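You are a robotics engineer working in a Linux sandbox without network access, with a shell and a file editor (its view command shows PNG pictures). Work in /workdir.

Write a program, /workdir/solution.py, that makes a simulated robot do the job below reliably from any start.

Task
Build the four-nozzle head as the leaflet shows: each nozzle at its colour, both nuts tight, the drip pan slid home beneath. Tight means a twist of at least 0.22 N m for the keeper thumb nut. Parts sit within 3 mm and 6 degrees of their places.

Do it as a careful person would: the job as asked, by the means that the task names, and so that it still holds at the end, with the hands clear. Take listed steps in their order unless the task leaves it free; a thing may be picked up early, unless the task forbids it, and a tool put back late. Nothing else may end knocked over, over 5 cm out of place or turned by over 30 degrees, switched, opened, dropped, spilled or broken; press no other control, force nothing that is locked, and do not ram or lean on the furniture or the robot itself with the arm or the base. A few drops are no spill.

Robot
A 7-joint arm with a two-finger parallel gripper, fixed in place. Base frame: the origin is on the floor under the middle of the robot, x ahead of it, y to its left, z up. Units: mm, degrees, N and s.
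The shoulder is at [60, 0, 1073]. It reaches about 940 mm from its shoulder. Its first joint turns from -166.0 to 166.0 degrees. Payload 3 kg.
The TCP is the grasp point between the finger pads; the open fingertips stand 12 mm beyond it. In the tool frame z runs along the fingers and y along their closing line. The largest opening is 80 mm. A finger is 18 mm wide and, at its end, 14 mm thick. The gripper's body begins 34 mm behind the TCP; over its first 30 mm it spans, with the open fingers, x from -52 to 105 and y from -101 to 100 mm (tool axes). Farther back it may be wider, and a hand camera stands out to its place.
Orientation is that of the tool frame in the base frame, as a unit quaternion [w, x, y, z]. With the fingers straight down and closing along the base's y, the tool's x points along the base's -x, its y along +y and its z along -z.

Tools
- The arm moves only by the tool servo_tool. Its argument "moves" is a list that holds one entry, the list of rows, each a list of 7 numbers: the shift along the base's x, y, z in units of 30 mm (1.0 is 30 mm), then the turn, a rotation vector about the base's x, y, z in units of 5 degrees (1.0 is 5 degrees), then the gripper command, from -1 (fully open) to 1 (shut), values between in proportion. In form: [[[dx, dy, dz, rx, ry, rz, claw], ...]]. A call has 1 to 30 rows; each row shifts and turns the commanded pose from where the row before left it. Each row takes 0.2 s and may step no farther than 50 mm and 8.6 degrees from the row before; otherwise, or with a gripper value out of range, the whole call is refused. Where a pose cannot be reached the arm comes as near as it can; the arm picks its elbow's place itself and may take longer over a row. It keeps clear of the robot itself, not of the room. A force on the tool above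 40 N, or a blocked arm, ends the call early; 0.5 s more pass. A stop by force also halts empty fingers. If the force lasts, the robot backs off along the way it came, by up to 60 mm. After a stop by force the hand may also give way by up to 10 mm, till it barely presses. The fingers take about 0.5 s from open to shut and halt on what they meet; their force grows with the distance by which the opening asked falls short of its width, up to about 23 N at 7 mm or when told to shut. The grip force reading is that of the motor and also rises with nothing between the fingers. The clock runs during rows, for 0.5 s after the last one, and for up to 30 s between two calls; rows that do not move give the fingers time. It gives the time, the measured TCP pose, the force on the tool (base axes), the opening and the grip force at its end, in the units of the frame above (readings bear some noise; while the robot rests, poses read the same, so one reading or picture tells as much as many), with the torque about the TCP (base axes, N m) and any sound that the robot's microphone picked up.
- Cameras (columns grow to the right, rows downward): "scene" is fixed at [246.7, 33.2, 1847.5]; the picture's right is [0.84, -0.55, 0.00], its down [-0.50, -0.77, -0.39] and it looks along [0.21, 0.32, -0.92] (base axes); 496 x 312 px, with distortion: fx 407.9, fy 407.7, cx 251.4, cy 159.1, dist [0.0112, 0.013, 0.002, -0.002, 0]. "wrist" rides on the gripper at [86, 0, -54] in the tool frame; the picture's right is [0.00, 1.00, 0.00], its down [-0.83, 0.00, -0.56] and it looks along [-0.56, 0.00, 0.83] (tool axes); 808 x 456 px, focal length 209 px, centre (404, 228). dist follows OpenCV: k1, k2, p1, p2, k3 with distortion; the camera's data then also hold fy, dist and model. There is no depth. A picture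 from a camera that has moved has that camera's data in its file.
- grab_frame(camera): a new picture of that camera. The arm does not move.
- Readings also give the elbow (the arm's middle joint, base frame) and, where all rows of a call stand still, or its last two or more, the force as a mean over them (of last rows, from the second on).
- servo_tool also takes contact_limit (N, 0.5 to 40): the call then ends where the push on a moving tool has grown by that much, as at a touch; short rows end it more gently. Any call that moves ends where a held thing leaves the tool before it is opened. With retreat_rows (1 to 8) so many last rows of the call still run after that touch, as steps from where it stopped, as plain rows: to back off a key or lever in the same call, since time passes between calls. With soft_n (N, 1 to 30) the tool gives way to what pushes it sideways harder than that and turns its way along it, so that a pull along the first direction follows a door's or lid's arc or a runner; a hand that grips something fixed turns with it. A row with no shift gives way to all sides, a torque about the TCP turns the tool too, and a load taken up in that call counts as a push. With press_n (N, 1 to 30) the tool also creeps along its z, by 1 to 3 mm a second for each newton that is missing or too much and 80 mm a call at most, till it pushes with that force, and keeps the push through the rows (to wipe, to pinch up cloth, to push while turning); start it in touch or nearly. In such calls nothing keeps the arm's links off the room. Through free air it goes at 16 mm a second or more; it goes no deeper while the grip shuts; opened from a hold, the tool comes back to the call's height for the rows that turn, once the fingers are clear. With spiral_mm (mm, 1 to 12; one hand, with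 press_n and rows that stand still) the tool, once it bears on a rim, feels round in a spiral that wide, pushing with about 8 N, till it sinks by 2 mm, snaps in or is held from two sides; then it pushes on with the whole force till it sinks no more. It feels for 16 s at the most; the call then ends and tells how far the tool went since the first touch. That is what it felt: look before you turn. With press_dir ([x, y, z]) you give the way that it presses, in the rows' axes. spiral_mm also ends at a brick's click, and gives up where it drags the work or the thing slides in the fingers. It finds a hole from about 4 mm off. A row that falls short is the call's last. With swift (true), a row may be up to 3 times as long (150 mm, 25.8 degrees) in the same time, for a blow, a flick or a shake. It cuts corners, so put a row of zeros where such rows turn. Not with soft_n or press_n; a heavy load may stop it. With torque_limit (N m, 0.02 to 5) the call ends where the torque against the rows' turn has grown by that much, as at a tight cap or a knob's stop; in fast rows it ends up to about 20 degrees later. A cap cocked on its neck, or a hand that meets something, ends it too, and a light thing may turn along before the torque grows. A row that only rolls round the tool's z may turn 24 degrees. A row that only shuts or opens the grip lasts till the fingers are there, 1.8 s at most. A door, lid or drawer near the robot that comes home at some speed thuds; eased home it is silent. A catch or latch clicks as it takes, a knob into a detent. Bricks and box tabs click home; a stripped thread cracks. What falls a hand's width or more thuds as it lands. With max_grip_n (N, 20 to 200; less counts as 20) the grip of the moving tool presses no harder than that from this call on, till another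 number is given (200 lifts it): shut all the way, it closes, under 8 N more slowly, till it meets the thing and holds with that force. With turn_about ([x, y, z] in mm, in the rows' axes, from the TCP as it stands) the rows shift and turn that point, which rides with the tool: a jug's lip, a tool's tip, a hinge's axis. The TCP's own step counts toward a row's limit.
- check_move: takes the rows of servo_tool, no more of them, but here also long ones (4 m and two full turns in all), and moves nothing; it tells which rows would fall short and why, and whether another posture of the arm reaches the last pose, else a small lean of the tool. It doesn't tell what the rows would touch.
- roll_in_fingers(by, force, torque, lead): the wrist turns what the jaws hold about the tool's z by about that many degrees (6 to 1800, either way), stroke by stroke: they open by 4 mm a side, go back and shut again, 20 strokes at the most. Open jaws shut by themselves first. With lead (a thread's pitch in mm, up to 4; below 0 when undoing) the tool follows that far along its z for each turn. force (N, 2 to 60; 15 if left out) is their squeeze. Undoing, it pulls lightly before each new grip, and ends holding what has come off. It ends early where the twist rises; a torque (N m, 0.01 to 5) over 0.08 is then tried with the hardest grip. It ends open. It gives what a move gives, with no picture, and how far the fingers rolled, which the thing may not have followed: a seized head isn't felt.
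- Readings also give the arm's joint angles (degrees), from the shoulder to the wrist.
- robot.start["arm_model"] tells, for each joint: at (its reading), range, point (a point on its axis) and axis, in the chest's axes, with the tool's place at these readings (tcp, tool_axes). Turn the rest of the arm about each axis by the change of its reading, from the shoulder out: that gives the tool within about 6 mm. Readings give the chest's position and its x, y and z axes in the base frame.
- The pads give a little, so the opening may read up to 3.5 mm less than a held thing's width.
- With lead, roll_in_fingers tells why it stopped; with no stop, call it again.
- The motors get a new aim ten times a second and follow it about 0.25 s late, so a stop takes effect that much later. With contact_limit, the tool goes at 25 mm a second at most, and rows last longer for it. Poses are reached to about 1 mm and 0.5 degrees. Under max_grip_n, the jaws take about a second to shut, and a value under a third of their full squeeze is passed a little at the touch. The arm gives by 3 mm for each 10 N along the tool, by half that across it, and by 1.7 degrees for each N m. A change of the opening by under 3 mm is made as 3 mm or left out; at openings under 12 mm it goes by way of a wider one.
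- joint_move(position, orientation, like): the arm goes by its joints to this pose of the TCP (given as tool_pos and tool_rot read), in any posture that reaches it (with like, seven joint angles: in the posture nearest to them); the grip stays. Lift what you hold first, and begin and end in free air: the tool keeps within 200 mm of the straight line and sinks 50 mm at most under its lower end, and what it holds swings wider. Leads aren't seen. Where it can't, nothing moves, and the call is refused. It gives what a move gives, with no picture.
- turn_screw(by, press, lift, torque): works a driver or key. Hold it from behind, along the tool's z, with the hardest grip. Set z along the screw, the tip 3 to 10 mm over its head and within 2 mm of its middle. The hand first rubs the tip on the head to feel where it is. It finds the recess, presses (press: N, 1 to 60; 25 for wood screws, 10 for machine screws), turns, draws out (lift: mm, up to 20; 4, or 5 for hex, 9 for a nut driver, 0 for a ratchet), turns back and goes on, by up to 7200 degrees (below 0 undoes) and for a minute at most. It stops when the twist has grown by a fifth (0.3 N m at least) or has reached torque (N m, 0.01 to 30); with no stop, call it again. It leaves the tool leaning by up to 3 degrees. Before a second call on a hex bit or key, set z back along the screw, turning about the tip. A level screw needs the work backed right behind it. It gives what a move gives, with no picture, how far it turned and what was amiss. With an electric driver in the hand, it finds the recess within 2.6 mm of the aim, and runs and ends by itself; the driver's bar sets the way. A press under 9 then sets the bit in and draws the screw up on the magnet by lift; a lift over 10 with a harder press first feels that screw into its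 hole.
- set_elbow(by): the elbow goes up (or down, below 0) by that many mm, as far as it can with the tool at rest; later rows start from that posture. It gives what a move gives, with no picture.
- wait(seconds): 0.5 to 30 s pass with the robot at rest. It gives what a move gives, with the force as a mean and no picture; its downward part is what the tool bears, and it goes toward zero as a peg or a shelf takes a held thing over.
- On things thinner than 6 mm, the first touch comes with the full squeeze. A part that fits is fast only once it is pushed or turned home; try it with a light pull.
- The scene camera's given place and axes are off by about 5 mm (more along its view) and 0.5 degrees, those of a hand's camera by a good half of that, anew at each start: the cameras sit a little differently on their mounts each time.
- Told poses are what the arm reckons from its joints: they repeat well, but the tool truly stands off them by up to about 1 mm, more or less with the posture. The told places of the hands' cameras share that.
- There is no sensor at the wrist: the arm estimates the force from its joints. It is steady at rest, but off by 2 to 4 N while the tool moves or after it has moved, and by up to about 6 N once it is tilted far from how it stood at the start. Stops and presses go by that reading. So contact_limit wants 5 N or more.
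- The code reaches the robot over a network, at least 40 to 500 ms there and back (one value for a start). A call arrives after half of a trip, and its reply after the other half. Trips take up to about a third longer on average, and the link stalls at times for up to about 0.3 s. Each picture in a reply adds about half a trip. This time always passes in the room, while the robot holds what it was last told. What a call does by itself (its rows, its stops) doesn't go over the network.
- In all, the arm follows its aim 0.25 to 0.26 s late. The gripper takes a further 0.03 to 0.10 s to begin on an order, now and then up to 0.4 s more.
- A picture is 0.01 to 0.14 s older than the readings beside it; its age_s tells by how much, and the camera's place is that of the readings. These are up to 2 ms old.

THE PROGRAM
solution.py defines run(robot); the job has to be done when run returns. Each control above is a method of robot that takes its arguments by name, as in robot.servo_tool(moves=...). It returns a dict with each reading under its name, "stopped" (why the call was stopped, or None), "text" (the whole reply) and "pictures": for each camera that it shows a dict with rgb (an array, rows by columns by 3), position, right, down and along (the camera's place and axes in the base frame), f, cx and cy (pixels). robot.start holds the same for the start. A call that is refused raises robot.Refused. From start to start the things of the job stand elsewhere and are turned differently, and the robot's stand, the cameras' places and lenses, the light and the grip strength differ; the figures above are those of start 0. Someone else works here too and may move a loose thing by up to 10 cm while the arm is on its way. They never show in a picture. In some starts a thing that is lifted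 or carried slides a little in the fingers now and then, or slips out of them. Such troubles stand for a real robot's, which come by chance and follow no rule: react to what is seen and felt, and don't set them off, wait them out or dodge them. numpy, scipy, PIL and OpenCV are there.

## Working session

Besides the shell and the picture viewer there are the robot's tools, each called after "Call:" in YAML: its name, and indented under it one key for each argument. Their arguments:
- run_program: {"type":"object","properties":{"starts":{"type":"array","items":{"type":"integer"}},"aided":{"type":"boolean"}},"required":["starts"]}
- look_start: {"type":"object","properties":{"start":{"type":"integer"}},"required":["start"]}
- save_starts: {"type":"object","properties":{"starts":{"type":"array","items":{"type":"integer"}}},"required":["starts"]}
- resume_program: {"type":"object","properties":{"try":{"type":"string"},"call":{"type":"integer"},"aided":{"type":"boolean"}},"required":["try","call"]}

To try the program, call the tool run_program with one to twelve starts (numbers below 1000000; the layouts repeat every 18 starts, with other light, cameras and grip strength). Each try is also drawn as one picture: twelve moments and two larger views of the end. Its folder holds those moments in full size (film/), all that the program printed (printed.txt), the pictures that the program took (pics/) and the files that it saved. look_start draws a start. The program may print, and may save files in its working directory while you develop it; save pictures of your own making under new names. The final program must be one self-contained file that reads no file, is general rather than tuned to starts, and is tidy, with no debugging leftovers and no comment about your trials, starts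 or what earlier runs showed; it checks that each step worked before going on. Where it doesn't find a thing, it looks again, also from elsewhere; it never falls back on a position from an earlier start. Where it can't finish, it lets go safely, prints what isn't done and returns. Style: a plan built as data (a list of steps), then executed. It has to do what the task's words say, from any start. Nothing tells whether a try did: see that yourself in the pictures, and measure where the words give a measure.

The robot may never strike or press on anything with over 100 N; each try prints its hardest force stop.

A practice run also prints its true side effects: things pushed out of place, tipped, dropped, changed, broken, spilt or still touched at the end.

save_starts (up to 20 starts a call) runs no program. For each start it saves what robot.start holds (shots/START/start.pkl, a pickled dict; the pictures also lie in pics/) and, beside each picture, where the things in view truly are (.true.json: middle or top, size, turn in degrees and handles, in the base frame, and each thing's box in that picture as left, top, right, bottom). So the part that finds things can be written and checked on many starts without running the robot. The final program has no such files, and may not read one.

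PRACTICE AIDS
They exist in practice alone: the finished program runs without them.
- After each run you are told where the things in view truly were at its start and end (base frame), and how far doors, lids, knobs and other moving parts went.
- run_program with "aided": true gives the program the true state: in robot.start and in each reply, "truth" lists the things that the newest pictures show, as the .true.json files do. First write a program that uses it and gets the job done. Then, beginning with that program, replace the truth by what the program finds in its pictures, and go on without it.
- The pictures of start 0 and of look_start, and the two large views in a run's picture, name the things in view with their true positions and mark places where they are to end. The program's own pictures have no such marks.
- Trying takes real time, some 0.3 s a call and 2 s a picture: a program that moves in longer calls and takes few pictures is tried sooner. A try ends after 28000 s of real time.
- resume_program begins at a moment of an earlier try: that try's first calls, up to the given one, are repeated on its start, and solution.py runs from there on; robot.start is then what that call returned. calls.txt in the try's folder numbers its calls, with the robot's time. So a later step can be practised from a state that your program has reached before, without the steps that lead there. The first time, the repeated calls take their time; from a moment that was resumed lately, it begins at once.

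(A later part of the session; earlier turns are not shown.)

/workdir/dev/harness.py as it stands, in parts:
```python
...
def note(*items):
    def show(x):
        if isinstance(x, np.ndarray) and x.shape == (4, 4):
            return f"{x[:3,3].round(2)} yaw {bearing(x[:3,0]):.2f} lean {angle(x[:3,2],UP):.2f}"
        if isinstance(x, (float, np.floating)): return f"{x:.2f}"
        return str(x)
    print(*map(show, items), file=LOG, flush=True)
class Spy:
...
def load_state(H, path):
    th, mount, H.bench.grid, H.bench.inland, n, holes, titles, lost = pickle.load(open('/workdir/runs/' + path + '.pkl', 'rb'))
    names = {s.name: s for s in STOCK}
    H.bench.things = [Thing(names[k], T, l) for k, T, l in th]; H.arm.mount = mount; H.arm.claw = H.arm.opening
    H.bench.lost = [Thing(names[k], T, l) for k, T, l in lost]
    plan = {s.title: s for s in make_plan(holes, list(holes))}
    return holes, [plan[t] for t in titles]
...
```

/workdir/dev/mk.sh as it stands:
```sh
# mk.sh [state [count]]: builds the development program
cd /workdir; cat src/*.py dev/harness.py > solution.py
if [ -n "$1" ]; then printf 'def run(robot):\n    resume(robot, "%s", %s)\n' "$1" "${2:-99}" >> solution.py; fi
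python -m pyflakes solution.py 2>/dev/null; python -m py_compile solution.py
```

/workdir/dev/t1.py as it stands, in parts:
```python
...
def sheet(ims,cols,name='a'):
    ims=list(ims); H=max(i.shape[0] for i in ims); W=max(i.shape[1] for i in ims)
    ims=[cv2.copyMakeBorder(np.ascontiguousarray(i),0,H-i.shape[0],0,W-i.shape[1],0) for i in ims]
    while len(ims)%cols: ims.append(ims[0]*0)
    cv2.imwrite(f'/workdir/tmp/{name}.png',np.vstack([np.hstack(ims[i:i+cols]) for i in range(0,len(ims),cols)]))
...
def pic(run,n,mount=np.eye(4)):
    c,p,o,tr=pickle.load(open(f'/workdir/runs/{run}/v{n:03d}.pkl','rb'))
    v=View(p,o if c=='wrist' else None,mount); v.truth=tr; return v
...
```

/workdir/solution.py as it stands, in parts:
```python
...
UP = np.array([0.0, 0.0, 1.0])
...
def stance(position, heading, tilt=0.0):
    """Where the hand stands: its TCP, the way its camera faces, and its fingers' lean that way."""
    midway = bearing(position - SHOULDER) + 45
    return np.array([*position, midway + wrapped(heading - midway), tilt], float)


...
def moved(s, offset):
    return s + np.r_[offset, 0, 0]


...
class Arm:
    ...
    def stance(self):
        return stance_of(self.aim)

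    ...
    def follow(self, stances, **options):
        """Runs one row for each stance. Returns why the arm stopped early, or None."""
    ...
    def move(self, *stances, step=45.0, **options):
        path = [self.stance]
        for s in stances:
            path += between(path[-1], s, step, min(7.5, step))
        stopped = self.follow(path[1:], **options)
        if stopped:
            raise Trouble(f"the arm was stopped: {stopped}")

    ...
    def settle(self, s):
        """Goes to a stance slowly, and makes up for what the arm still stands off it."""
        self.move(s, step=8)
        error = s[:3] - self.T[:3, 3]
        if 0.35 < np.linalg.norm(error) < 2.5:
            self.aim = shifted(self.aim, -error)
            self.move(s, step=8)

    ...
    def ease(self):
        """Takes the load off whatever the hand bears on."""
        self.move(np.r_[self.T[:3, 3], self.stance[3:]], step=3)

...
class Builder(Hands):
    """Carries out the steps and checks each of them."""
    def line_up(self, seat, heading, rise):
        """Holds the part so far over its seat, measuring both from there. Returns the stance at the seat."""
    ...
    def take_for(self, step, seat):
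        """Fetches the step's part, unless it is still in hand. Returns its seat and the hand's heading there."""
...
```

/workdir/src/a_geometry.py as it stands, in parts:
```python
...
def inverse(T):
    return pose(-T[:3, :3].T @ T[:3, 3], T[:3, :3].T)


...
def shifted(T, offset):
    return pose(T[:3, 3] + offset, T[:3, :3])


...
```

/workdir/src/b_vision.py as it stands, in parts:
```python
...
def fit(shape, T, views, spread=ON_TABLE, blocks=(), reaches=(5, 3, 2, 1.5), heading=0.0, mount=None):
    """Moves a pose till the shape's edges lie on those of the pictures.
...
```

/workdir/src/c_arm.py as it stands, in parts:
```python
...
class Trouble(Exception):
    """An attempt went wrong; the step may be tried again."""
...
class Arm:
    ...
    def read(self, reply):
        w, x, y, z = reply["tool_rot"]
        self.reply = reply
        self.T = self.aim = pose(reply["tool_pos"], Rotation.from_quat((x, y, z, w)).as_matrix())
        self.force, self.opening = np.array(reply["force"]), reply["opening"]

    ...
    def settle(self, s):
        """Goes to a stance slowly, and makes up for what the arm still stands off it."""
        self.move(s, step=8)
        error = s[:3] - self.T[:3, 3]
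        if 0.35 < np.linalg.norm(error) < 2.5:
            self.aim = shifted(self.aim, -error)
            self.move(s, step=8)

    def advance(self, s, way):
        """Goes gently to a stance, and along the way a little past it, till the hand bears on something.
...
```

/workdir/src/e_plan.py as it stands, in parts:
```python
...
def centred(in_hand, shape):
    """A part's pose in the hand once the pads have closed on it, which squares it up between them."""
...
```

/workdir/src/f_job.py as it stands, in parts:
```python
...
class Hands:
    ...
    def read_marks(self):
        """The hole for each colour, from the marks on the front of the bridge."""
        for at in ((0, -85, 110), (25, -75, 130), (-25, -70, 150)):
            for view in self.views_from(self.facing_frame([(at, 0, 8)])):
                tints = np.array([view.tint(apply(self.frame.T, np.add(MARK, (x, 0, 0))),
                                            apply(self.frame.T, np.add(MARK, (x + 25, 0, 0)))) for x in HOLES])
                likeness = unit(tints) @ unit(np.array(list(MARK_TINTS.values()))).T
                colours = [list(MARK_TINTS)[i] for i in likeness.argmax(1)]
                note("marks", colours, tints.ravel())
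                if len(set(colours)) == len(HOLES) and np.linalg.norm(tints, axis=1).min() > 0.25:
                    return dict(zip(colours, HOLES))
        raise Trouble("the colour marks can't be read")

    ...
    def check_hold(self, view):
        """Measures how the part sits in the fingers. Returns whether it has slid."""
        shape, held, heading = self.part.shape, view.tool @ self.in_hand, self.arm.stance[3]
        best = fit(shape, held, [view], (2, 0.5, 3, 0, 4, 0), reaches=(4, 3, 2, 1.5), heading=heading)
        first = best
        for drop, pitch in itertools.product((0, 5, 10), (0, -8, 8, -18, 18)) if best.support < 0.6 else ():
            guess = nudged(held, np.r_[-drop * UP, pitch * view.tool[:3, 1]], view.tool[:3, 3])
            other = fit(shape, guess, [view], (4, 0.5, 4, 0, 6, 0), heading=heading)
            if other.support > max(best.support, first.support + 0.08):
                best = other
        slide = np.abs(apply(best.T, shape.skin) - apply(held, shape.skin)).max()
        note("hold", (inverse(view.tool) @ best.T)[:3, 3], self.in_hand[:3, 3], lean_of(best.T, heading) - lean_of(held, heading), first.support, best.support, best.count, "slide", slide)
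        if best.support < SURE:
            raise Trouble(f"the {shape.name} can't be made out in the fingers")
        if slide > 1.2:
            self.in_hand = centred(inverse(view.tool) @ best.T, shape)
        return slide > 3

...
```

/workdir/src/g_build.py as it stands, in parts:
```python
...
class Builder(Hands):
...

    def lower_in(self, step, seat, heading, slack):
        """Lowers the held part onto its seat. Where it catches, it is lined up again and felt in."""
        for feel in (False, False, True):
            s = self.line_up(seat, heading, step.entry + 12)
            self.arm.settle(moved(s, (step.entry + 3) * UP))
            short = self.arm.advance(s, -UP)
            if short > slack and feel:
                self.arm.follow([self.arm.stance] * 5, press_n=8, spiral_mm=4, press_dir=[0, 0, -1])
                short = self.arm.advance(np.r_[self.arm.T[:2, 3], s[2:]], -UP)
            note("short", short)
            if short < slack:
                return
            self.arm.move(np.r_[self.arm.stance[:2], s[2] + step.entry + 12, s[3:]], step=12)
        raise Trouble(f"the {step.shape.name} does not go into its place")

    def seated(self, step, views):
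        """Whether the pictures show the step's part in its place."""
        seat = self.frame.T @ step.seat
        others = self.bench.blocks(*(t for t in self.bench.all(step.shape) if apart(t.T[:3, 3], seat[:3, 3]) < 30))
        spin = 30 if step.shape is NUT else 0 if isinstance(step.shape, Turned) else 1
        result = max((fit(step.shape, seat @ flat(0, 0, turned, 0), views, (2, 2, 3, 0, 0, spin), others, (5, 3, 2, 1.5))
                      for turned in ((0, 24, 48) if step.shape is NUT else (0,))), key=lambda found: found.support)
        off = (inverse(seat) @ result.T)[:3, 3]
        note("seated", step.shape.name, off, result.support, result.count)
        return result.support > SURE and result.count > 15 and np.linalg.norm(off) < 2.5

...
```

View /workdir/runs/018_start1/film.png

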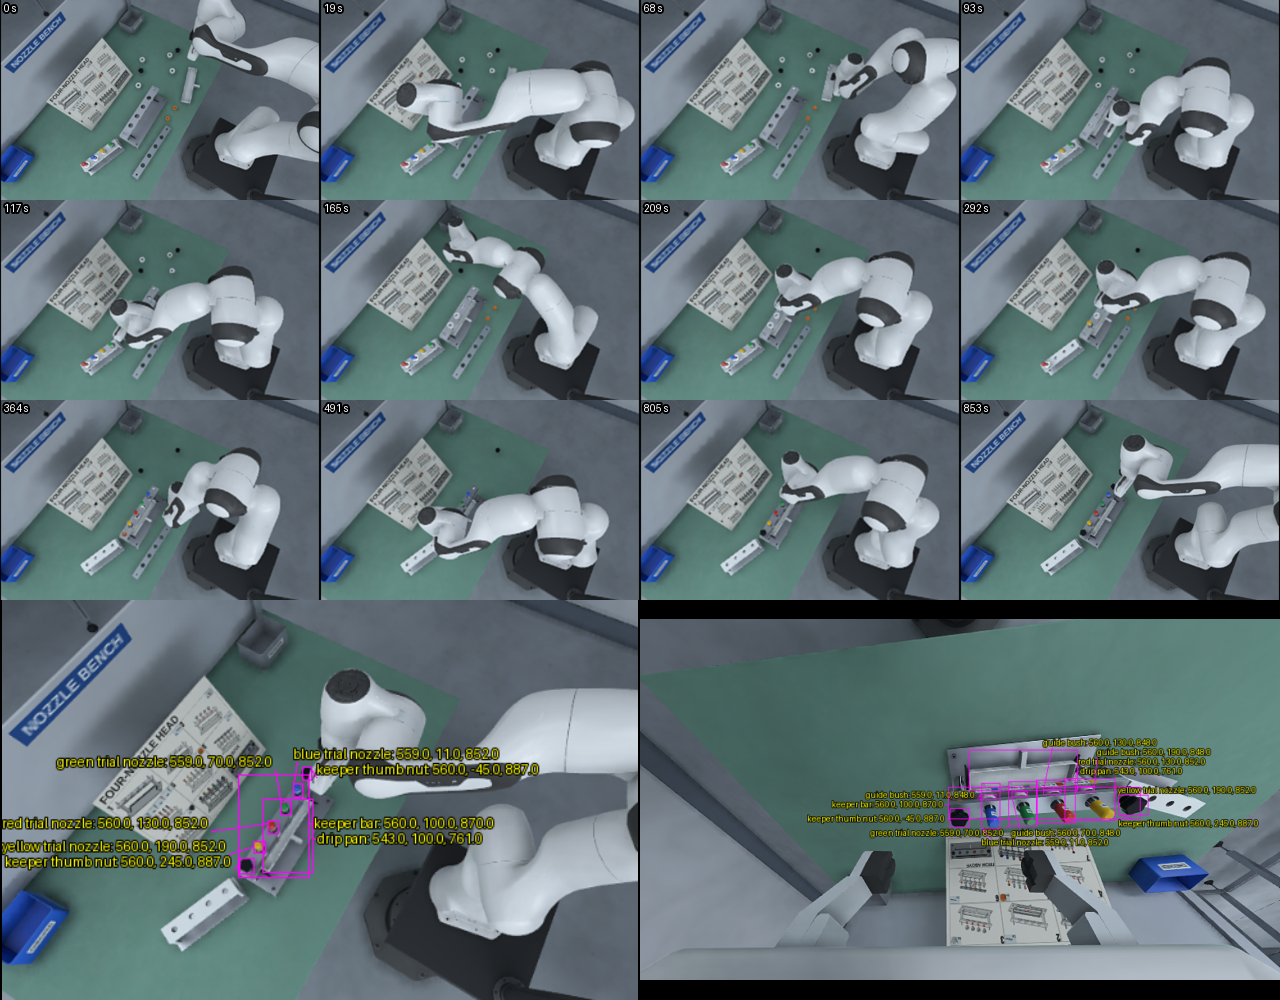

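```bash
cd /workdir; L=runs/018_start1/log.txt; grep -n "marks" $L; awk '/STEP slide/,/STEP seat guide bush 2/' $L | cut -c1-170 | sed 's/  */ /g'; grep -E "^(hold|seated|short|near)" $L | cut -c1-120| sed 's/  */ /g' | paste -sd' ' | sed 's/hold/\nhold/g'; grep roll_in $L | cut -c60-250; grep checkpoint $L | tail -1
```

```text
104:marks ['yellow', 'red', 'green', 'blue'] [-0.02  0.02 -1.1   0.06  1.04  0.6   0.3  -0.52]
107:marks ['yellow', 'red', 'green', 'blue'] [-0.21  1.35 -0.01  0.01  1.17  0.61  0.76 -0.75]
110:marks ['yellow', 'red', 'green', 'blue'] [-0.22  1.47 -1.21  0.09  1.23  0.64  0.72 -0.73]
STEP slide the drip pan home
 checkpoint 24 cpu 15.94
carry drip pan True 18.26 [ 374.96 -233.77 757.37 16.57 8. ] 0.01
 #25 13r t 60.20 [376.1, -235.1, 798.6] F [0.6, -0.9, -0.3] o 42.00 0.10 j [ 36 158 -27 6 -38]
 #26 picture wrist
refit drip pan [ 415.85 -221.29 740.35] yaw -73.34 lean 0.00 0.86 98 by [0.21 0.37 0.12]
 #27 3r t 62.50 [376.6, -235.0, 765.2] F [0.2, 0.3, 0.8] o 27.90 0.10 j [ 19 155 -33 0 -34]
 #28 1r t 63.60 [376.0, -235.5, 757.0] F [0.5, -0.8, 0.7] o 27.90 0.10 j [ 17 154 -33 -1 -33]
 #29 1r t 64.70 [376.3, -233.1, 757.4] F [0.3, -1.7, 1.2] o 27.90 0.00 j [ 16 155 -33 -2 -33]
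 #30 picture wrist
refit drip pan [ 415.04 -221.34 740.99] yaw -73.27 lean 0.00 0.72 186 by [-0.81 -0.05 0.64]
 #31 1r t 66.60 [376.2, -233.0, 757.3] F [0.1, -1.8, 1.0] o 11.50 45.00 j [ 16 155 -33 -1 -33]
gripped 11.50 [-37.84 -0.31 22.35] [ 0.21 -0.48 -0.46]
 #32 2r t 67.90 [375.9, -232.8, 794.2] F [0.3, -0.9, -0.5] o 11.50 44.60 j [ 33 158 -28 5 -37]
 #33 10r t 70.90 [463.7, 101.6, 788.5] F [1.1, -1.0, -1.0] o 11.50 44.90 j [ -7 156 -10 0 23]
 #34 picture wrist
hold [-38.71 0.13 22.21] [-37.83 0. 22.35] 0.74 0.76 0.76 85 slide 1.14
near [ 0.31 -1.19 0.23] 0.89 65
 #35 2r t 72.80 [462.8, 100.9, 780.1] F [0.0, -0.9, 1.2] o 11.50 44.70 j [ -7 156 -10 -2 23]
 #36 1r t 73.90 [462.2, 99.5, 779.0] F [0.2, -0.6, 0.5] o 11.50 45.00 j [ -7 156 -10 -2 23]
 #37 2r {'contact_limit': 12} t 75.20 [462.1, 99.6, 768.5] F [-0.1, -0.1, 0.1] o 11.50 45.20 j [ -7 155 -10 -4 23]
 #38 1r t 76.30 [462.4, 99.6, 767.5] F [1.1, 0.6, 1.8] o 11.50 45.00 j [ -7 155 -10 -4 23]
advance 0.50 0.48 -0.52 1.70
 #39 1r t 77.40 [462.3, 99.6, 767.5] F [0.3, -0.2, 5.2] o 11.50 45.10 j [ -7 155 -10 -4 23]
advance 2.00 1.98 -0.52 5.10
short -0.02
 #40 1r t 78.50 [462.3, 99.8, 767.6] F [0.2, -0.3, 1.7] o 11.50 45.60 j [ -7 155 -10 -4 23]
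 #41 6r {'contact_limit': 15} t 80.70 [490.3, 99.1, 767.5] F [-1.5, -0.1, 2.5] o 11.50 44.60 j [ -5 150 -10 -1 22]
 #42 1r t 82.00 [490.4, 99.0, 767.5] F [-1.2, -0.3, 1.3] o 23.50 0.10 j [ -5 150 -10 -1 22]
 #43 5r t 83.80 [447.7, 98.5, 767.7] F [0.2, -0.3, 0.6] o 23.50 0.10 j [ -8 157 -9 -6 23]
 #44 1r t 85.20 [447.8, 98.5, 767.6] F [0.4, -0.4, 0.5] o 0.00 35.10 j [ -8 157 -9 -6 23]
 #45 5r {'contact_limit': 12} t 87.60 [486.4, 97.8, 768.0] F [-1.1, -0.9, 0.8] o 0.00 35.20 j [ -5 151 -9 -1 22]
 #46 2r t 88.90 [486.7, 98.5, 767.1] F [-5.6, -1.2, 1.2] o 0.00 34.90 j [ -5 151 -9 -1 22]
advance 0.50 2.19 0.49 4.50
pan 28 32.07 1.69
 #47 6r t 91.00 [466.6, 98.5, 812.1] F [0.2, -1.4, 0.3] o 0.00 34.80 j [ -6 157 -9 4 22]
 #48 1r t 92.50 [466.5, 98.3, 812.2] F [0.4, -1.1, 0.5] o 59.80 0.10 j [ -6 157 -9 4 22]
 #49 picture wrist
seated drip pan [ 0.12 0.12 -0.07] 0.63 73
STEP seat guide bush 1
 checkpoint 49 cpu 16.44
carry guide bush True 24.98 [683.36 -55.58 767.55 24.9 0. ] 0.01
 #50 10r t 96.40 [683.5, -56.8, 809.2] F [0.4, -1.3, 0.7] o 63.80 0.00 j [ -6 110 6 35 -34]
 #51 picture wrist
refit guide bush [683.58 -54.95 740.14] yaw 0.19 lean 0.00 0.90 69 by [0.22 0.63 0.1 ]
 #52 3r t 98.60 [684.2, -55.8, 775.6] F [0.5, -0.9, 0.3] o 50.00 0.10 j [ -6 108 7 32 -34]
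 #53 1r t 99.70 [683.3, -56.2, 767.3] F [-0.3, -1.3, -0.4] o 50.00 0.00 j [ -5 108 7 31 -34]
 #54 1r t 100.70 [683.7, -54.5, 767.4] F [-0.5, -1.4, 0.3] o 50.00 0.10 j [ -5 108 7 31 -34]
 #55 picture wrist
refit guide bush [683.4 -55.05 740.4 ] yaw 0.19 lean 0.00 0.81 144 by [-0.18 -0.1 0.26]
 #56 1r t 103.20 [683.7, -54.6, 767.3] F [-0.5, -1.2, 0.3] o 33.00 45.00 j [ -5 108 7 31 -34]
gripped 33.00 [ 0.63 -0.79 27. ] [ 0.15 -0.51 -0.1 ]
 #57 2r t 104.40 [683.1, -54.7, 802.8] F [0.0, -0.4, -0.2] o 33.00 44.90 j [ -6 110 6 34 -34]
 #58 11r t 107.90 [560.6, 190.6, 889.4] F [-0.6, -1.6, -0.1] o 33.00 45.00 j [ -3 130 1 36 20]
 #59 picture wrist
hold [ 0.14 0.02 27.23] [ 0.63 0. 26.99] -0.71 0.71 0.71 55 slide 0.50
near [ 0.04 0.16 -0.14] 0.86 270
 #60 2r t 109.80 [560.4, 190.6, 880.1] F [-0.5, -1.3, 1.6] o 33.00 44.80 j [ -3 130 1 34 20]
 #61 1r t 110.90 [561.0, 189.7, 880.4] F [0.1, -0.8, 0.9] o 33.00 45.00 j [ -3 130 1 34 20]
 #62 2r {'contact_limit': 12} t 112.40 [561.1, 190.1, 864.4] F [-0.4, -0.8, 0.4] o 33.00 44.30 j [ -5 130 2 32 19]
 #63 1r t 113.50 [561.1, 190.3, 863.3] F [-0.5, -0.9, 2.3] o 33.00 45.20 j [ -5 130 2 32 19]
advance 0.50 0.41 -0.49 1.90
 #64 1r t 114.60 [561.1, 190.3, 863.3] F [-1.2, -1.2, 5.0] o 33.00 44.80 j [ -5 130 3 32 19]
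advance 2.00 1.91 -0.49 4.60
short -0.09
 #65 1r t 115.70 [561.0, 190.3, 863.3] F [-0.2, -0.7, 0.7] o 33.00 45.00 j [ -5 130 2 32 19]
 #66 1r t 117.00 [561.6, 190.6, 863.3] F [-0.1, -1.0, 0.2] o 43.90 0.00 j [ -5 130 2 32 19]
 #67 3r t 118.50 [561.5, 190.4, 904.9] F [0.0, -0.9, 0.6] o 43.90 0.10 j [ -6 130 2 38 20]
 #68 picture wrist
seated guide bush [-0.54 0.76 -0.21] 0.87 54
STEP seat guide bush 2

hold [-38.71 0.13 22.21] [-37.83 0. 22.35] 0.74 0.76 0.76 85 slide 1.14 near [ 0.31 -1.19 0.23] 0.89 65 short -0.02 seated drip pan [ 0.12 0.12 -0.07] 0.63 73 
hold [ 0.14 0.02 27.23] [ 0.63 0. 26.99] -0.71 0.71 0.71 55 slide 0.50 near [ 0.04 0.16 -0.14] 0.86 270 short -0.09 seated guide bush [-0.54 0.76 -0.21] 0.87 54 
hold [-0.61 -0.08 27.11] [ 0.16 0. 26.88] -0.65 0.68 0.68 56 slide 0.76 near [-0.25 -0.13 0.16] 0.82 238 short 12.13 
hold [-0.67 -0.08 27.11] [ 0.16 0. 26.88] -0.72 0.70 0.70 56 slide 0.82 near [-0.22 -0.32 -0.03] 0.83 240 short 12.52 
hold [-0.47 -0.08 27.13] [ 0.16 0. 26.88] -0.19 0.75 0.75 56 slide 0.63 near [-0.13 -0.04 0.14] 0.83 239 short -0.45 seated guide bush [-0.49 0.06 -0.54] 0.79 56 
hold [-0.12 -0.03 27.2 ] [ 0.65 0. 26.92] -0.89 0.75 0.75 56 slide 0.78 near [-0.24 -0.32 0.08] 0.86 217 short -0.23 seated guide bush [-0.46 0.15 -0.45] 0.89 54 
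hold [-0.48 -0.01 27.6 ] [ 0.12 0. 27.32] -0.93 0.78 0.78 55 slide 0.60 near [-0.2 -0.41 0.47] 0.82 178 short -0.63 seated guide bush [-0.87 -0.31 -0.52] 0.87 54 
hold [-0.97 -0.02 43.33] [-0.31 0. 43. ] 1.21 0.60 0.60 152 slide 1.84 near [-0.19 -0.04 -0.04] 0.94 194 short -0.90 seated green nozzle [-0.49 -0.19 -0.74] 0.64 116 
hold [-0.17 0.03 42.31] [-0.05 0. 42.53] -0.49 0.67 0.67 150 slide 0.71 near [-0.06 -0.1 -0.34] 0.92 190 short -0.12 seated yellow nozzle [-0.72 0.84 -0.61] 0.62 113 
hold [-0.25 -0.09 43.79] [-0.05 0. 43.32] 2.07 0.59 0.59 151 slide 2.41 near [-0.28 -0.44 0.14] 0.96 182 short -0.92 seated blue nozzle [-0.82 -0. -1.53] 0.62 104 
hold [-0.74 0.13 42.73] [-0.65 0. 43.15] 0.40 0.67 0.67 151 slide 0.52 near [ 0.11 -0.23 -0. ] 0.95 176 short -0.88 seated red nozzle [ 0.15 -0.12 -0.11] 0.57 113 
hold [ 0.29 0.04 14.54] [ 1.02 0. 14.32] -0.66 1.00 1.00 41 slide 0.65 near [ 0. -0.13 -0.26] 0.84 77 short 0.01 seated spacer [-1.05 -0.15 -0.59] 0.75 60 
hold [-0.14 -0.03 14.48] [ 0.37 0. 14.21] -0.89 1.00 1.00 41 slide 0.46 near [ 0.18 0.33 -0.41] 0.87 78 short 0.46 seated spacer [ 0.72 1.09 -1.16] 0.87 60 
hold [ 0.24 0.08 16.07] [ 0.53 0. 15.72] -0.24 0.69 0.69 152 slide 1.03 near [-0.04 -0.18 0.01] 0.98 52 short 0.03 seated keeper bar [-0.01 -0.65 -0.82] 0.86 119 
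hold [-0.89 0.15 24.53] [ 0.06 0. 24.3 ] -0.41 0.69 0.69 61 slide 0.75 near [ 0.35 -0. 0.43] 0.84 77 short -0.86 seated thumb nut [-0.01 0.03 -0.55] 0.88 58 
hold [-0.42 0.13 23.65] [ 0.35 0. 24.21] -0.54 0.77 0.77 60 slide 0.76 near [-0.06 -0.07 0.86] 0.92 133 short -2.41 seated thumb nut [ 0.01 -0.29 -0.29] 0.91 54
.35, 'lead': 1.25} t 491.30 [560.2, 245.0, 905.2] F [0.0, -0.8, 0.5] o 51.00 0.10 j [-17 125   7  41  -8] fingers rolled: 720.0 strokes: 6
.35, 'lead': 1.25} t 545.90 [560.5, 244.9, 903.4] F [0.2, -0.6, 0.8] o 51.00 0.00 j [-18 125   6  40  -7] fingers rolled: 720.0 strokes: 6
.35, 'lead': 1.25} t 600.20 [560.3, 244.7, 901.3] F [0.3, -0.4, -1.1] o 51.00 0.00 j [-19 125   6  40  -6] fingers rolled: 720.0 strokes: 6
.35, 'lead': 1.25} t 613.60 [560.6, 245.0, 901.3] F [-0.5, 0.5, 1.3] o 51.00 0.10 j [-21 125   8  40  14] fingers rolled: 11.0 strokes: 2 stopped: the twist at the wrist rose to the torque as
.35, 'lead': 1.25} t 694.10 [560.3, -45.0, 904.1] F [0.5, 0.1, 0.6] o 51.00 0.00 j [-34 137   8  35 -11] fingers rolled: 720.0 strokes: 6
.35, 'lead': 1.25} t 748.90 [560.5, -45.0, 901.9] F [-0.5, -0.5, 0.1] o 51.00 0.10 j [-33 137   7  34  -9] fingers rolled: 720.0 strokes: 6
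.35, 'lead': 1.25} t 804.60 [559.7, -44.9, 899.7] F [-0.1, -0.9, 1.2] o 51.00 0.10 j [-35 138   8  34  -9] fingers rolled: 720.0 strokes: 6
.35, 'lead': 1.25} t 845.50 [560.9, -44.7, 900.4] F [1.0, 0.3, 1.1] o 51.00 0.10 j [-40 137  10  34 -28] fingers rolled: 145.0 strokes: 5 stopped: the twist at the wrist rose to the torque as
  checkpoint 288 cpu 30.70
```

```bash
cd /workdir; L=runs/018_start1/log.txt; awk '/STEP seat guide bush 2/,/STEP seat guide bush 3/' $L | tail -n +13 | cut -c1-250 | sed 's/  */ /g; s/j \[.*\]//' | head -40; sed -n 100,110p $L | cut -c1-90; cat > tmp/q.py <<'E'
exec(open('dev/t1.py').read())
ims=[]
for n in (20,22,24):
    v=pic('018_start1',n); ims.append(np.clip(v.image[::-1,::-1,::-1],0,255).astype(np.uint8)[40:300,150:660])
sheet(ims,2)
E
python tmp/q.py
```

```text
gripped 32.80 [ 0.16 -0.82 26.89] [-0.36 -0.53 -0.22]
 #76 2r t 131.10 [553.7, -248.4, 802.9] F [0.1, -1.1, -0.1] o 32.80 45.10 
 #77 14r t 135.00 [560.0, 130.9, 889.0] F [0.0, -1.3, 2.3] o 32.80 45.50 
 #78 picture wrist
hold [-0.61 -0.08 27.11] [ 0.16 0. 26.88] -0.65 0.68 0.68 56 slide 0.76
near [-0.25 -0.13 0.16] 0.82 238
 #79 2r t 137.00 [559.3, 130.7, 880.3] F [-1.0, 0.2, 0.8] o 32.80 45.10 
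 #80 1r t 138.10 [560.1, 131.2, 880.1] F [-0.3, -0.1, 1.0] o 32.80 44.80 
 #81 2r {'contact_limit': 12} t 139.60 [560.6, 130.2, 875.7] F [-0.2, -0.6, 1.1] o 32.80 45.50  stopped in row 2: the force on the tool changed by as much as was asked; the commanded pose now lies on the row's line, as far alo
short 12.13
 #82 2r t 140.90 [560.2, 130.4, 889.1] F [0.1, -1.0, -0.3] o 32.80 45.20 
 #83 3r t 142.40 [559.9, 131.1, 889.4] F [-0.1, -1.1, -0.5] o 32.80 44.60 
 #84 picture wrist
hold [-0.67 -0.08 27.11] [ 0.16 0. 26.88] -0.72 0.70 0.70 56 slide 0.82
near [-0.22 -0.32 -0.03] 0.83 240
 #85 2r t 144.30 [558.8, 130.7, 879.8] F [0.8, -0.3, 0.3] o 32.80 45.10 
 #86 1r t 145.40 [559.7, 131.3, 881.1] F [0.4, 0.1, -0.5] o 32.80 44.80 
 #87 2r {'contact_limit': 12} t 147.00 [560.3, 130.2, 875.9] F [0.9, -1.1, 0.6] o 32.80 44.70  stopped in row 2: the force on the tool changed by as much as was asked; the commanded pose now lies on the row's line, as far alon
short 12.52
 #88 2r t 148.50 [560.0, 130.9, 888.8] F [-0.7, -0.3, 0.2] o 32.80 44.70 
 #89 3r t 150.00 [560.1, 130.7, 888.7] F [-0.8, -0.4, 0.6] o 32.80 45.00 
 #90 picture wrist
hold [-0.47 -0.08 27.13] [ 0.16 0. 26.88] -0.19 0.75 0.75 56 slide 0.63
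near [-0.13 -0.04 0.14] 0.83 239
 #91 2r t 151.90 [560.1, 130.9, 879.7] F [-1.1, -0.1, 0.6] o 32.80 45.20 
 #92 1r t 153.00 [560.2, 131.1, 881.1] F [-1.4, 0.0, 0.3] o 32.80 45.30 
 #93 2r {'contact_limit': 12} t 154.50 [560.0, 130.6, 865.6] F [-0.1, -3.1, 1.4] o 32.80 45.60 
 #94 1r t 155.60 [559.7, 130.6, 863.5] F [-0.3, -0.6, 0.5] o 32.80 44.90 
advance 0.50 0.45 0.55 -0.90
 #95 1r t 156.70 [559.8, 130.5, 863.1] F [-1.1, -0.5, 3.6] o 32.80 44.80 
advance 2.00 1.55 0.55 2.20
short -0.45
 #96 1r t 157.80 [559.6, 130.6, 863.1] F [0.9, -2.4, 1.9] o 32.80 45.30 
 #97 1r t 159.10 [559.6, 130.6, 863.1] F [-0.5, 0.0, 1.4] o 43.90 0.00 
 #98 3r t 160.60 [559.1, 131.1, 905.0] F [-1.0, -0.8, 0.3] o 43.90 0.00 
 #99 picture wrist
seated guide bush [-0.49 0.06 -0.54] 0.79 56
STEP seat guide bush 3
thumb nut [ 598.07 -404.76  740.  ] yaw 8.17 lean 0.00
thumb nut [ 727.   -151.8   739.96] yaw 4.71 lean 0.00
  #19 5r  t 51.00 [477.0, 98.9, 850.0] F [-0.5, -0.6, 0.1] o 80.00 0.10 j [  5 156 -10  12
  #20 picture wrist
marks ['yellow', 'red', 'green', 'blue'] [-0.02  0.02 -1.1   0.06  1.04  0.6   0.3  -0.52]
  #21 3r  t 53.80 [486.1, 73.9, 869.8] F [0.5, -2.2, 0.4] o 80.00 0.10 j [  5 155  -6  15 
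  #22 picture wrist
marks ['yellow', 'red', 'green', 'blue'] [-0.21  1.35 -0.01  0.01  1.17  0.61  0.76 -0.75]
  #23 4r  t 56.10 [491.4, 124.5, 890.5] F [-0.1, -0.3, 0.1] o 80.00 0.00 j [  8 152  -7  2
  #24 picture wrist
marks ['yellow', 'red', 'green', 'blue'] [-0.22  1.47 -1.21  0.09  1.23  0.64  0.72 -0.73]
```

View /workdir/tmp/a.png

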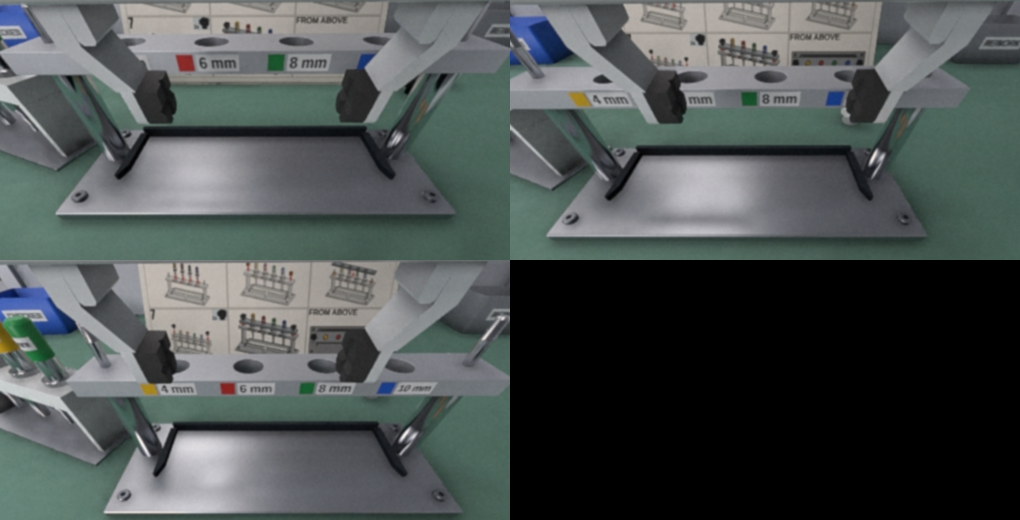

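```bash
cd /workdir; sed -n 66,69p runs/018_start1/calls.txt | cut -c1-150; ls runs/018_start1/state*; cat > dev/e20.py <<'E'
def run(robot):
    H=Builder(Spy(robot)); holes,steps=load_state(H,'018_start1/state068'); arm=H.arm; step=steps[0]
    seat,heading=H.take_for(step,step.seat)
    s=H.line_up(seat,heading,26); note('S',s)
    for off in ((0,0),(-1,0),(1,0),(-2,0),(2,0),(0,1.5),(0,-1.5),(3,0)):
        t=moved(s,np.r_[off,0]); arm.settle(moved(t,17*UP)); out=[]
        for h in (14,12,10,8,6):
            arm.move(moved(t,h*UP),step=3); out.append((h,(arm.T[:3,3]-s[:3]).round(1).tolist(),arm.force.round().tolist()))
            if arm.force[2]>12: break
        note('OFF',off,*out)
        if arm.force[2]>12:
            arm.ease(); arm.follow([arm.stance]*3,press_n=8,spiral_mm=3); note('SPIRAL',arm.T[:3,3]-s[:3],arm.force,arm.reply['text'][-300:].replace('\n','|'))
        arm.move(np.r_[arm.stance[:2],s[2]+22,s[3:]],step=8)
E
cat src/*.py dev/harness.py dev/e20.py > solution.py
```

```text
66 117.0 s servo_tool
67 118.5 s servo_tool
68 118.9 s grab_frame
69 123.6 s servo_tool
runs/018_start1/state024.pkl
runs/018_start1/state049.pkl
runs/018_start1/state068.pkl
runs/018_start1/state099.pkl
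runs/018_start1/state118.pkl
runs/018_start1/state137.pkl
runs/018_start1/state156.pkl
runs/018_start1/state174.pkl
runs/018_start1/state193.pkl
runs/018_start1/state212.pkl
runs/018_start1/state230.pkl
runs/018_start1/state249.pkl
runs/018_start1/state267.pkl
runs/018_start1/state288.pkl
```

Call:
resume_program:
  try: "018_start1"
  call: 67
  aided: true

```text
start 1: the program ran to its end; ended at 231 s after 80 calls; force stops 0; side effects: nh bush is still touched; picture: runs/019_start1/film.png
truly, at the start (base frame, mm): drip pan middle [398.0, -227.0, 751.0], turned -73.0 degrees; guide bush middle [762.0, -224.0, 752.0], turned 75.0 degrees; yellow trial nozzle middle [609.0, 368.0, 812.0], turned -111.0 degrees; guide bush middle [625.0, -344.0, 752.0], turned -15.0 degrees; red trial nozzle middle [645.0, 461.0, 812.0], turned -111.0 degrees; guide bush middle [683.0, -56.0, 752.0], turned -130.0 degrees; green trial nozzle middle [591.0, 321.0, 812.0], turned -111.0 degrees; guide bush middle [553.0, -250.0, 752.0], turned 24.0 degrees; blue trial nozzle middle [627.0, 415.0, 812.0], turned -111.0 degrees; keeper bar middle [405.0, 236.0, 745.0], turned -93.0 degrees; orange spacer middle [424.0, 35.0, 748.0], turned -170.0 degrees; orange spacer middle [419.0, -44.0, 748.0], turned 89.0 degrees; keeper thumb nut middle [726.0, -152.0, 752.0], turned -164.0 degrees; keeper thumb nut middle [598.0, -406.0, 752.0], turned 170.0 degrees
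truly, at the end (base frame, mm): drip pan middle [543.0, 100.0, 761.0], turned -90.0 degrees; guide bush middle [762.0, -224.0, 752.0], turned 75.0 degrees; yellow trial nozzle middle [609.0, 368.0, 812.0], turned -111.0 degrees; guide bush middle [625.0, -344.0, 752.0], turned -15.0 degrees; red trial nozzle middle [645.0, 461.0, 812.0], turned -111.0 degrees; guide bush middle [560.0, 190.0, 848.0], turned -155.0 degrees; green trial nozzle middle [591.0, 321.0, 812.0], turned -111.0 degrees; guide bush middle [560.0, 130.0, 871.0], turned 69.0 degrees; blue trial nozzle middle [627.0, 415.0, 812.0], turned -111.0 degrees; keeper bar middle [405.0, 236.0, 745.0], turned -93.0 degrees; keeper thumb nut middle [726.0, -152.0, 752.0], turned -164.0 degrees; keeper thumb nut middle [598.0, -406.0, 752.0], turned 170.0 degrees; nozzle caddy middle [618.0, 391.0, 780.0], turned -111.0 degrees; leaflet middle [857.0, 102.0, 873.0], turned -91.0 degrees
```

```bash
cd /workdir; grep -E "^(S |OFF|SPIRAL|hold|near)" runs/019_start1/log.txt | tr -d "()," | cut -c1-330
```

```text
hold [-0.2  -0.03 27.33] [ 0.38  0.   27.07] -0.71 0.75 0.75 56 slide 0.57
near [-0.36 -0.15 -0.16] 0.83 242
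S [560.1  130.76 863.45  15.01   0.21]
OFF 0 0 14 [-0.1 0.5 14.4] [0.0 1.0 0.0] 12 [-0.1 0.2 12.9] [1.0 0.0 2.0] 10 [-0.1 -0.7 11.6] [1.0 -1.0 0.0] 8 [-0.4 -0.4 8.5] [3.0 -2.0 1.0] 6 [-0.3 -0.5 6.7] [3.0 -3.0 1.0]
OFF -1 0 14 [-1.2 -0.9 13.5] [-0.0 0.0 -0.0] 12 [-0.9 -0.6 12.8] [0.0 0.0 1.0] 10 [-0.5 -0.6 10.2] [3.0 -1.0 1.0] 8 [-0.4 -1.1 8.5] [2.0 -0.0 2.0] 6 [-0.7 -0.5 7.3] [5.0 -1.0 2.0]
OFF 1 0 14 [1.2 -0.2 14.4] [0.0 -0.0 1.0] 12 [1.1 -0.4 13.2] [0.0 -1.0 3.0] 10 [1.0 -0.2 13.1] [-2.0 -2.0 9.0] 8 [1.1 -0.2 13.1] [-3.0 -2.0 10.0] 6 [1.2 -0.2 13.1] [-4.0 -2.0 15.0]
SPIRAL [-0.4  -0.76  0.05] [ 0.1 -0.9  1.2] e tool's z of: [160.0 -250.0]|the tool went since the first touch: [-1.3 -0.5 -12.9]|chest position: [0.0 -0.1 1073.0]|chest axes: [[1.0 0.0 0.0] [0.0 1.0 0.0] [0.0 0.0 1.0]]|stopped in row 3: it sank and bears again or is held from two sides; the commanded pose is now the measured one
OFF -2 0 14 [-1.1 0.0 13.9] [-1.0 -0.0 0.0] 12 [-1.0 0.1 12.5] [-0.0 -1.0 1.0] 10 [-0.8 -0.3 10.5] [0.0 -1.0 1.0] 8 [-0.9 -0.1 8.9] [1.0 -3.0 2.0] 6 [-0.8 -0.2 7.1] [2.0 -2.0 2.0]
OFF 2 0 14 [2.4 0.2 14.0] [0.0 -0.0 0.0] 12 [2.3 0.1 13.3] [-1.0 -0.0 4.0] 10 [2.5 0.2 13.3] [-2.0 -0.0 8.0] 8 [2.8 0.2 13.3] [-4.0 -1.0 12.0]
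SPIRAL [ 0.1  -0.46 -0.35] [ 0.5 -1.1  2.1] s z of: [160.0 -250.0]|the tool went since the first touch: [-3.2 -0.7 -13.7]|chest position: [0.1 -0.1 1073.0]|chest axes: [[1.0 0.0 -0.0001] [0.0 1.0 0.0] [0.0001 0.0 1.0]]|stopped in row 3: it sank and bears again or is held from two sides; the commanded pose is now the measured one
OFF 0 1.5 14 [-0.2 1.2 13.7] [-0.0 -0.0 -0.0] 12 [-0.1 1.2 13.5] [-1.0 -0.0 4.0] 10 [0.1 1.3 13.4] [-2.0 -1.0 7.0] 8 [0.4 1.6 13.4] [-3.0 -1.0 11.0] 6 [0.6 1.5 13.3] [-3.0 -1.0 15.0]
SPIRAL [ 0.5  -0.06 -0.35] [0.1 0.6 0.5] e tool's z of: [160.0 -250.0]|the tool went since the first touch: [-0.3 -1.7 -13.8]|chest position: [0.0 -0.1 1073.0]|chest axes: [[1.0 0.0 0.0] [0.0 1.0 0.0] [0.0 0.0 1.0]]|stopped in row 3: it sank and bears again or is held from two sides; the commanded pose is now the measured one
OFF 0 -1.5 14 [0.6 -1.4 14.6] [-0.0 -0.0 0.0] 12 [0.6 -1.6 12.8] [-1.0 -1.0 0.0] 10 [0.6 -1.4 10.7] [-0.0 -0.0 0.0] 8 [0.5 -1.4 8.0] [-1.0 -1.0 1.0] 6 [0.4 -1.3 5.8] [1.0 -0.0 1.0]
OFF 3 0 14 [2.8 0.0 14.2] [0.0 -0.0 1.0] 12 [2.8 -0.1 13.6] [-1.0 -1.0 3.0] 10 [3.1 -0.1 13.6] [-2.0 -1.0 7.0] 8 [3.0 -0.1 13.5] [-2.0 -1.0 11.0] 6 [3.1 -0.1 13.5] [-4.0 -1.0 15.0]
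SPIRAL [ 0.6  -0.16 -0.55] [-1.1 -0.6  0.4] he tool's z of: [160.0 -250.0]|the tool went since the first touch: [-2.2 0.3 -13.9]|chest position: [0.0 -0.1 1073.0]|chest axes: [[1.0 0.0 0.0] [0.0 1.0 0.0] [0.0 0.0 1.0]]|stopped in row 3: it sank and bears again or is held from two sides; the commanded pose is now the measured one
```

```bash
cd /workdir; awk '/STEP screw thumb nut 2/,0' runs/018_start1/log.txt | sed -n 15,32p | cut -c1-130 | sed 's/  */ /g; s/j \[.*//'; python - <<'E'
p='src/g_build.py'; s=open(p).read()
a=s.index("    def lower_in"); b=s.index("    def seated")
s=s[:a]+'''    def lower_in(self, step, seat, heading, slack):
        """Lowers the held part onto its seat. Where it catches, it is felt in or lined up again."""
        arm = self.arm
        for _ in range(3):
            s = self.line_up(seat, heading, step.entry + 12)
            arm.settle(moved(s, (step.entry + 3) * UP))
            short = arm.advance(s, -UP)
            note("short", short, arm.T[:3, 3] - s[:3])
            for width in (3, 4):
                if short > slack:
                    arm.follow([arm.stance] * 3, press_n=8, spiral_mm=width, press_dir=[0, 0, -1])
                    short = arm.T[2, 3] - s[2]
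                    note("spiral", short, arm.T[:3, 3] - s[:3])
            if short <= slack:
                return
            arm.move(np.r_[arm.stance[:2], s[2] + step.entry + 12, s[3:]], step=12)
        raise Trouble(f"the {step.shape.name} does not go into its place")

'''+s[b:]
open(p,'w').write(s)
p='src/f_job.py'; s=open(p).read()
s=s.replace("((0, -85, 110), (25, -75, 130), (-25, -70, 150))","((0, -75, 165), (0, -100, 175), (10, -65, 185))")
s=s.replace('''        if slide > 1.2:
            self.in_hand = centred(inverse(view.tool) @ best.T, shape)
''','''        if slide < 2 and isinstance(shape, Turned):
            best = fit(shape, held, [view], (1, 0.5, 0.1, 0, 0.3, 0), reaches=(2, 1.5), heading=heading)
        self.in_hand = centred(inverse(view.tool) @ best.T, shape)
''')
open(p,'w').write(s)
p='src/c_arm.py'; s=open(p).read()
s=s.replace('''if 0.35 < np.linalg.norm(error) < 2.5:
            self.aim = shifted(self.aim, -error)''','''if 0.7 < np.linalg.norm(error) < 3:
            self.aim = shifted(self.aim, -0.7 * error)''')
open(p,'w').write(s)
E
sh dev/mk.sh
```

```text
 #297 13r t 633.20 [559.8, -44.8, 921.4] F [-0.5, -0.8, -0.3] o 32.50 44.90 
 #298 picture wrist
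hold [-0.42 0.13 23.65] [ 0.35 0. 24.21] -0.54 0.77 0.77 60 slide 0.76
near [-0.06 -0.07 0.86] 0.92 133
 #299 2r t 635.10 [559.7, -44.7, 912.8] F [-0.5, 0.0, -0.1] o 32.50 45.20 
 #300 1r t 636.20 [559.3, -45.0, 913.9] F [0.3, 0.2, -0.2] o 32.50 44.70 
 #301 1r {'contact_limit': 12} t 637.30 [560.5, -44.2, 910.9] F [0.5, -1.0, 1.3] o 32.50 44.60 
 #302 1r t 638.40 [560.4, -44.7, 908.7] F [0.6, -0.7, 1.5] o 32.50 45.40 
advance 0.50 0.59 0.79 0.20
 #303 1r t 639.50 [560.4, -44.6, 907.2] F [0.2, -1.2, -0.3] o 32.50 44.50 
advance 2.00 0.59 0.79 -1.60
 #304 1r t 640.60 [560.1, -45.2, 906.2] F [-0.4, -0.6, 2.6] o 32.50 45.00 
advance 3.50 1.09 0.79 1.30
short -2.41
 #305 roll_in_fingers {'by': 720, 'force': 15, 'torque': 0.35, 'lead': 1.25} t 694.10 [560.3, -45.0, 904.1] F [0.5, 0.1, 0.6] o 5
 #306 roll_in_fingers {'by': 720, 'force': 15, 'torque': 0.35, 'lead': 1.25} t 748.90 [560.5, -45.0, 901.9] F [-0.5, -0.5, 0.1] o
 #307 roll_in_fingers {'by': 720, 'force': 15, 'torque': 0.35, 'lead': 1.25} t 804.60 [559.7, -44.9, 899.7] F [-0.1, -0.9, 1.2] o
 #308 roll_in_fingers {'by': 720, 'force': 15, 'torque': 0.35, 'lead': 1.25} t 845.50 [560.9, -44.7, 900.4] F [1.0, 0.3, 1.1] o 5
```

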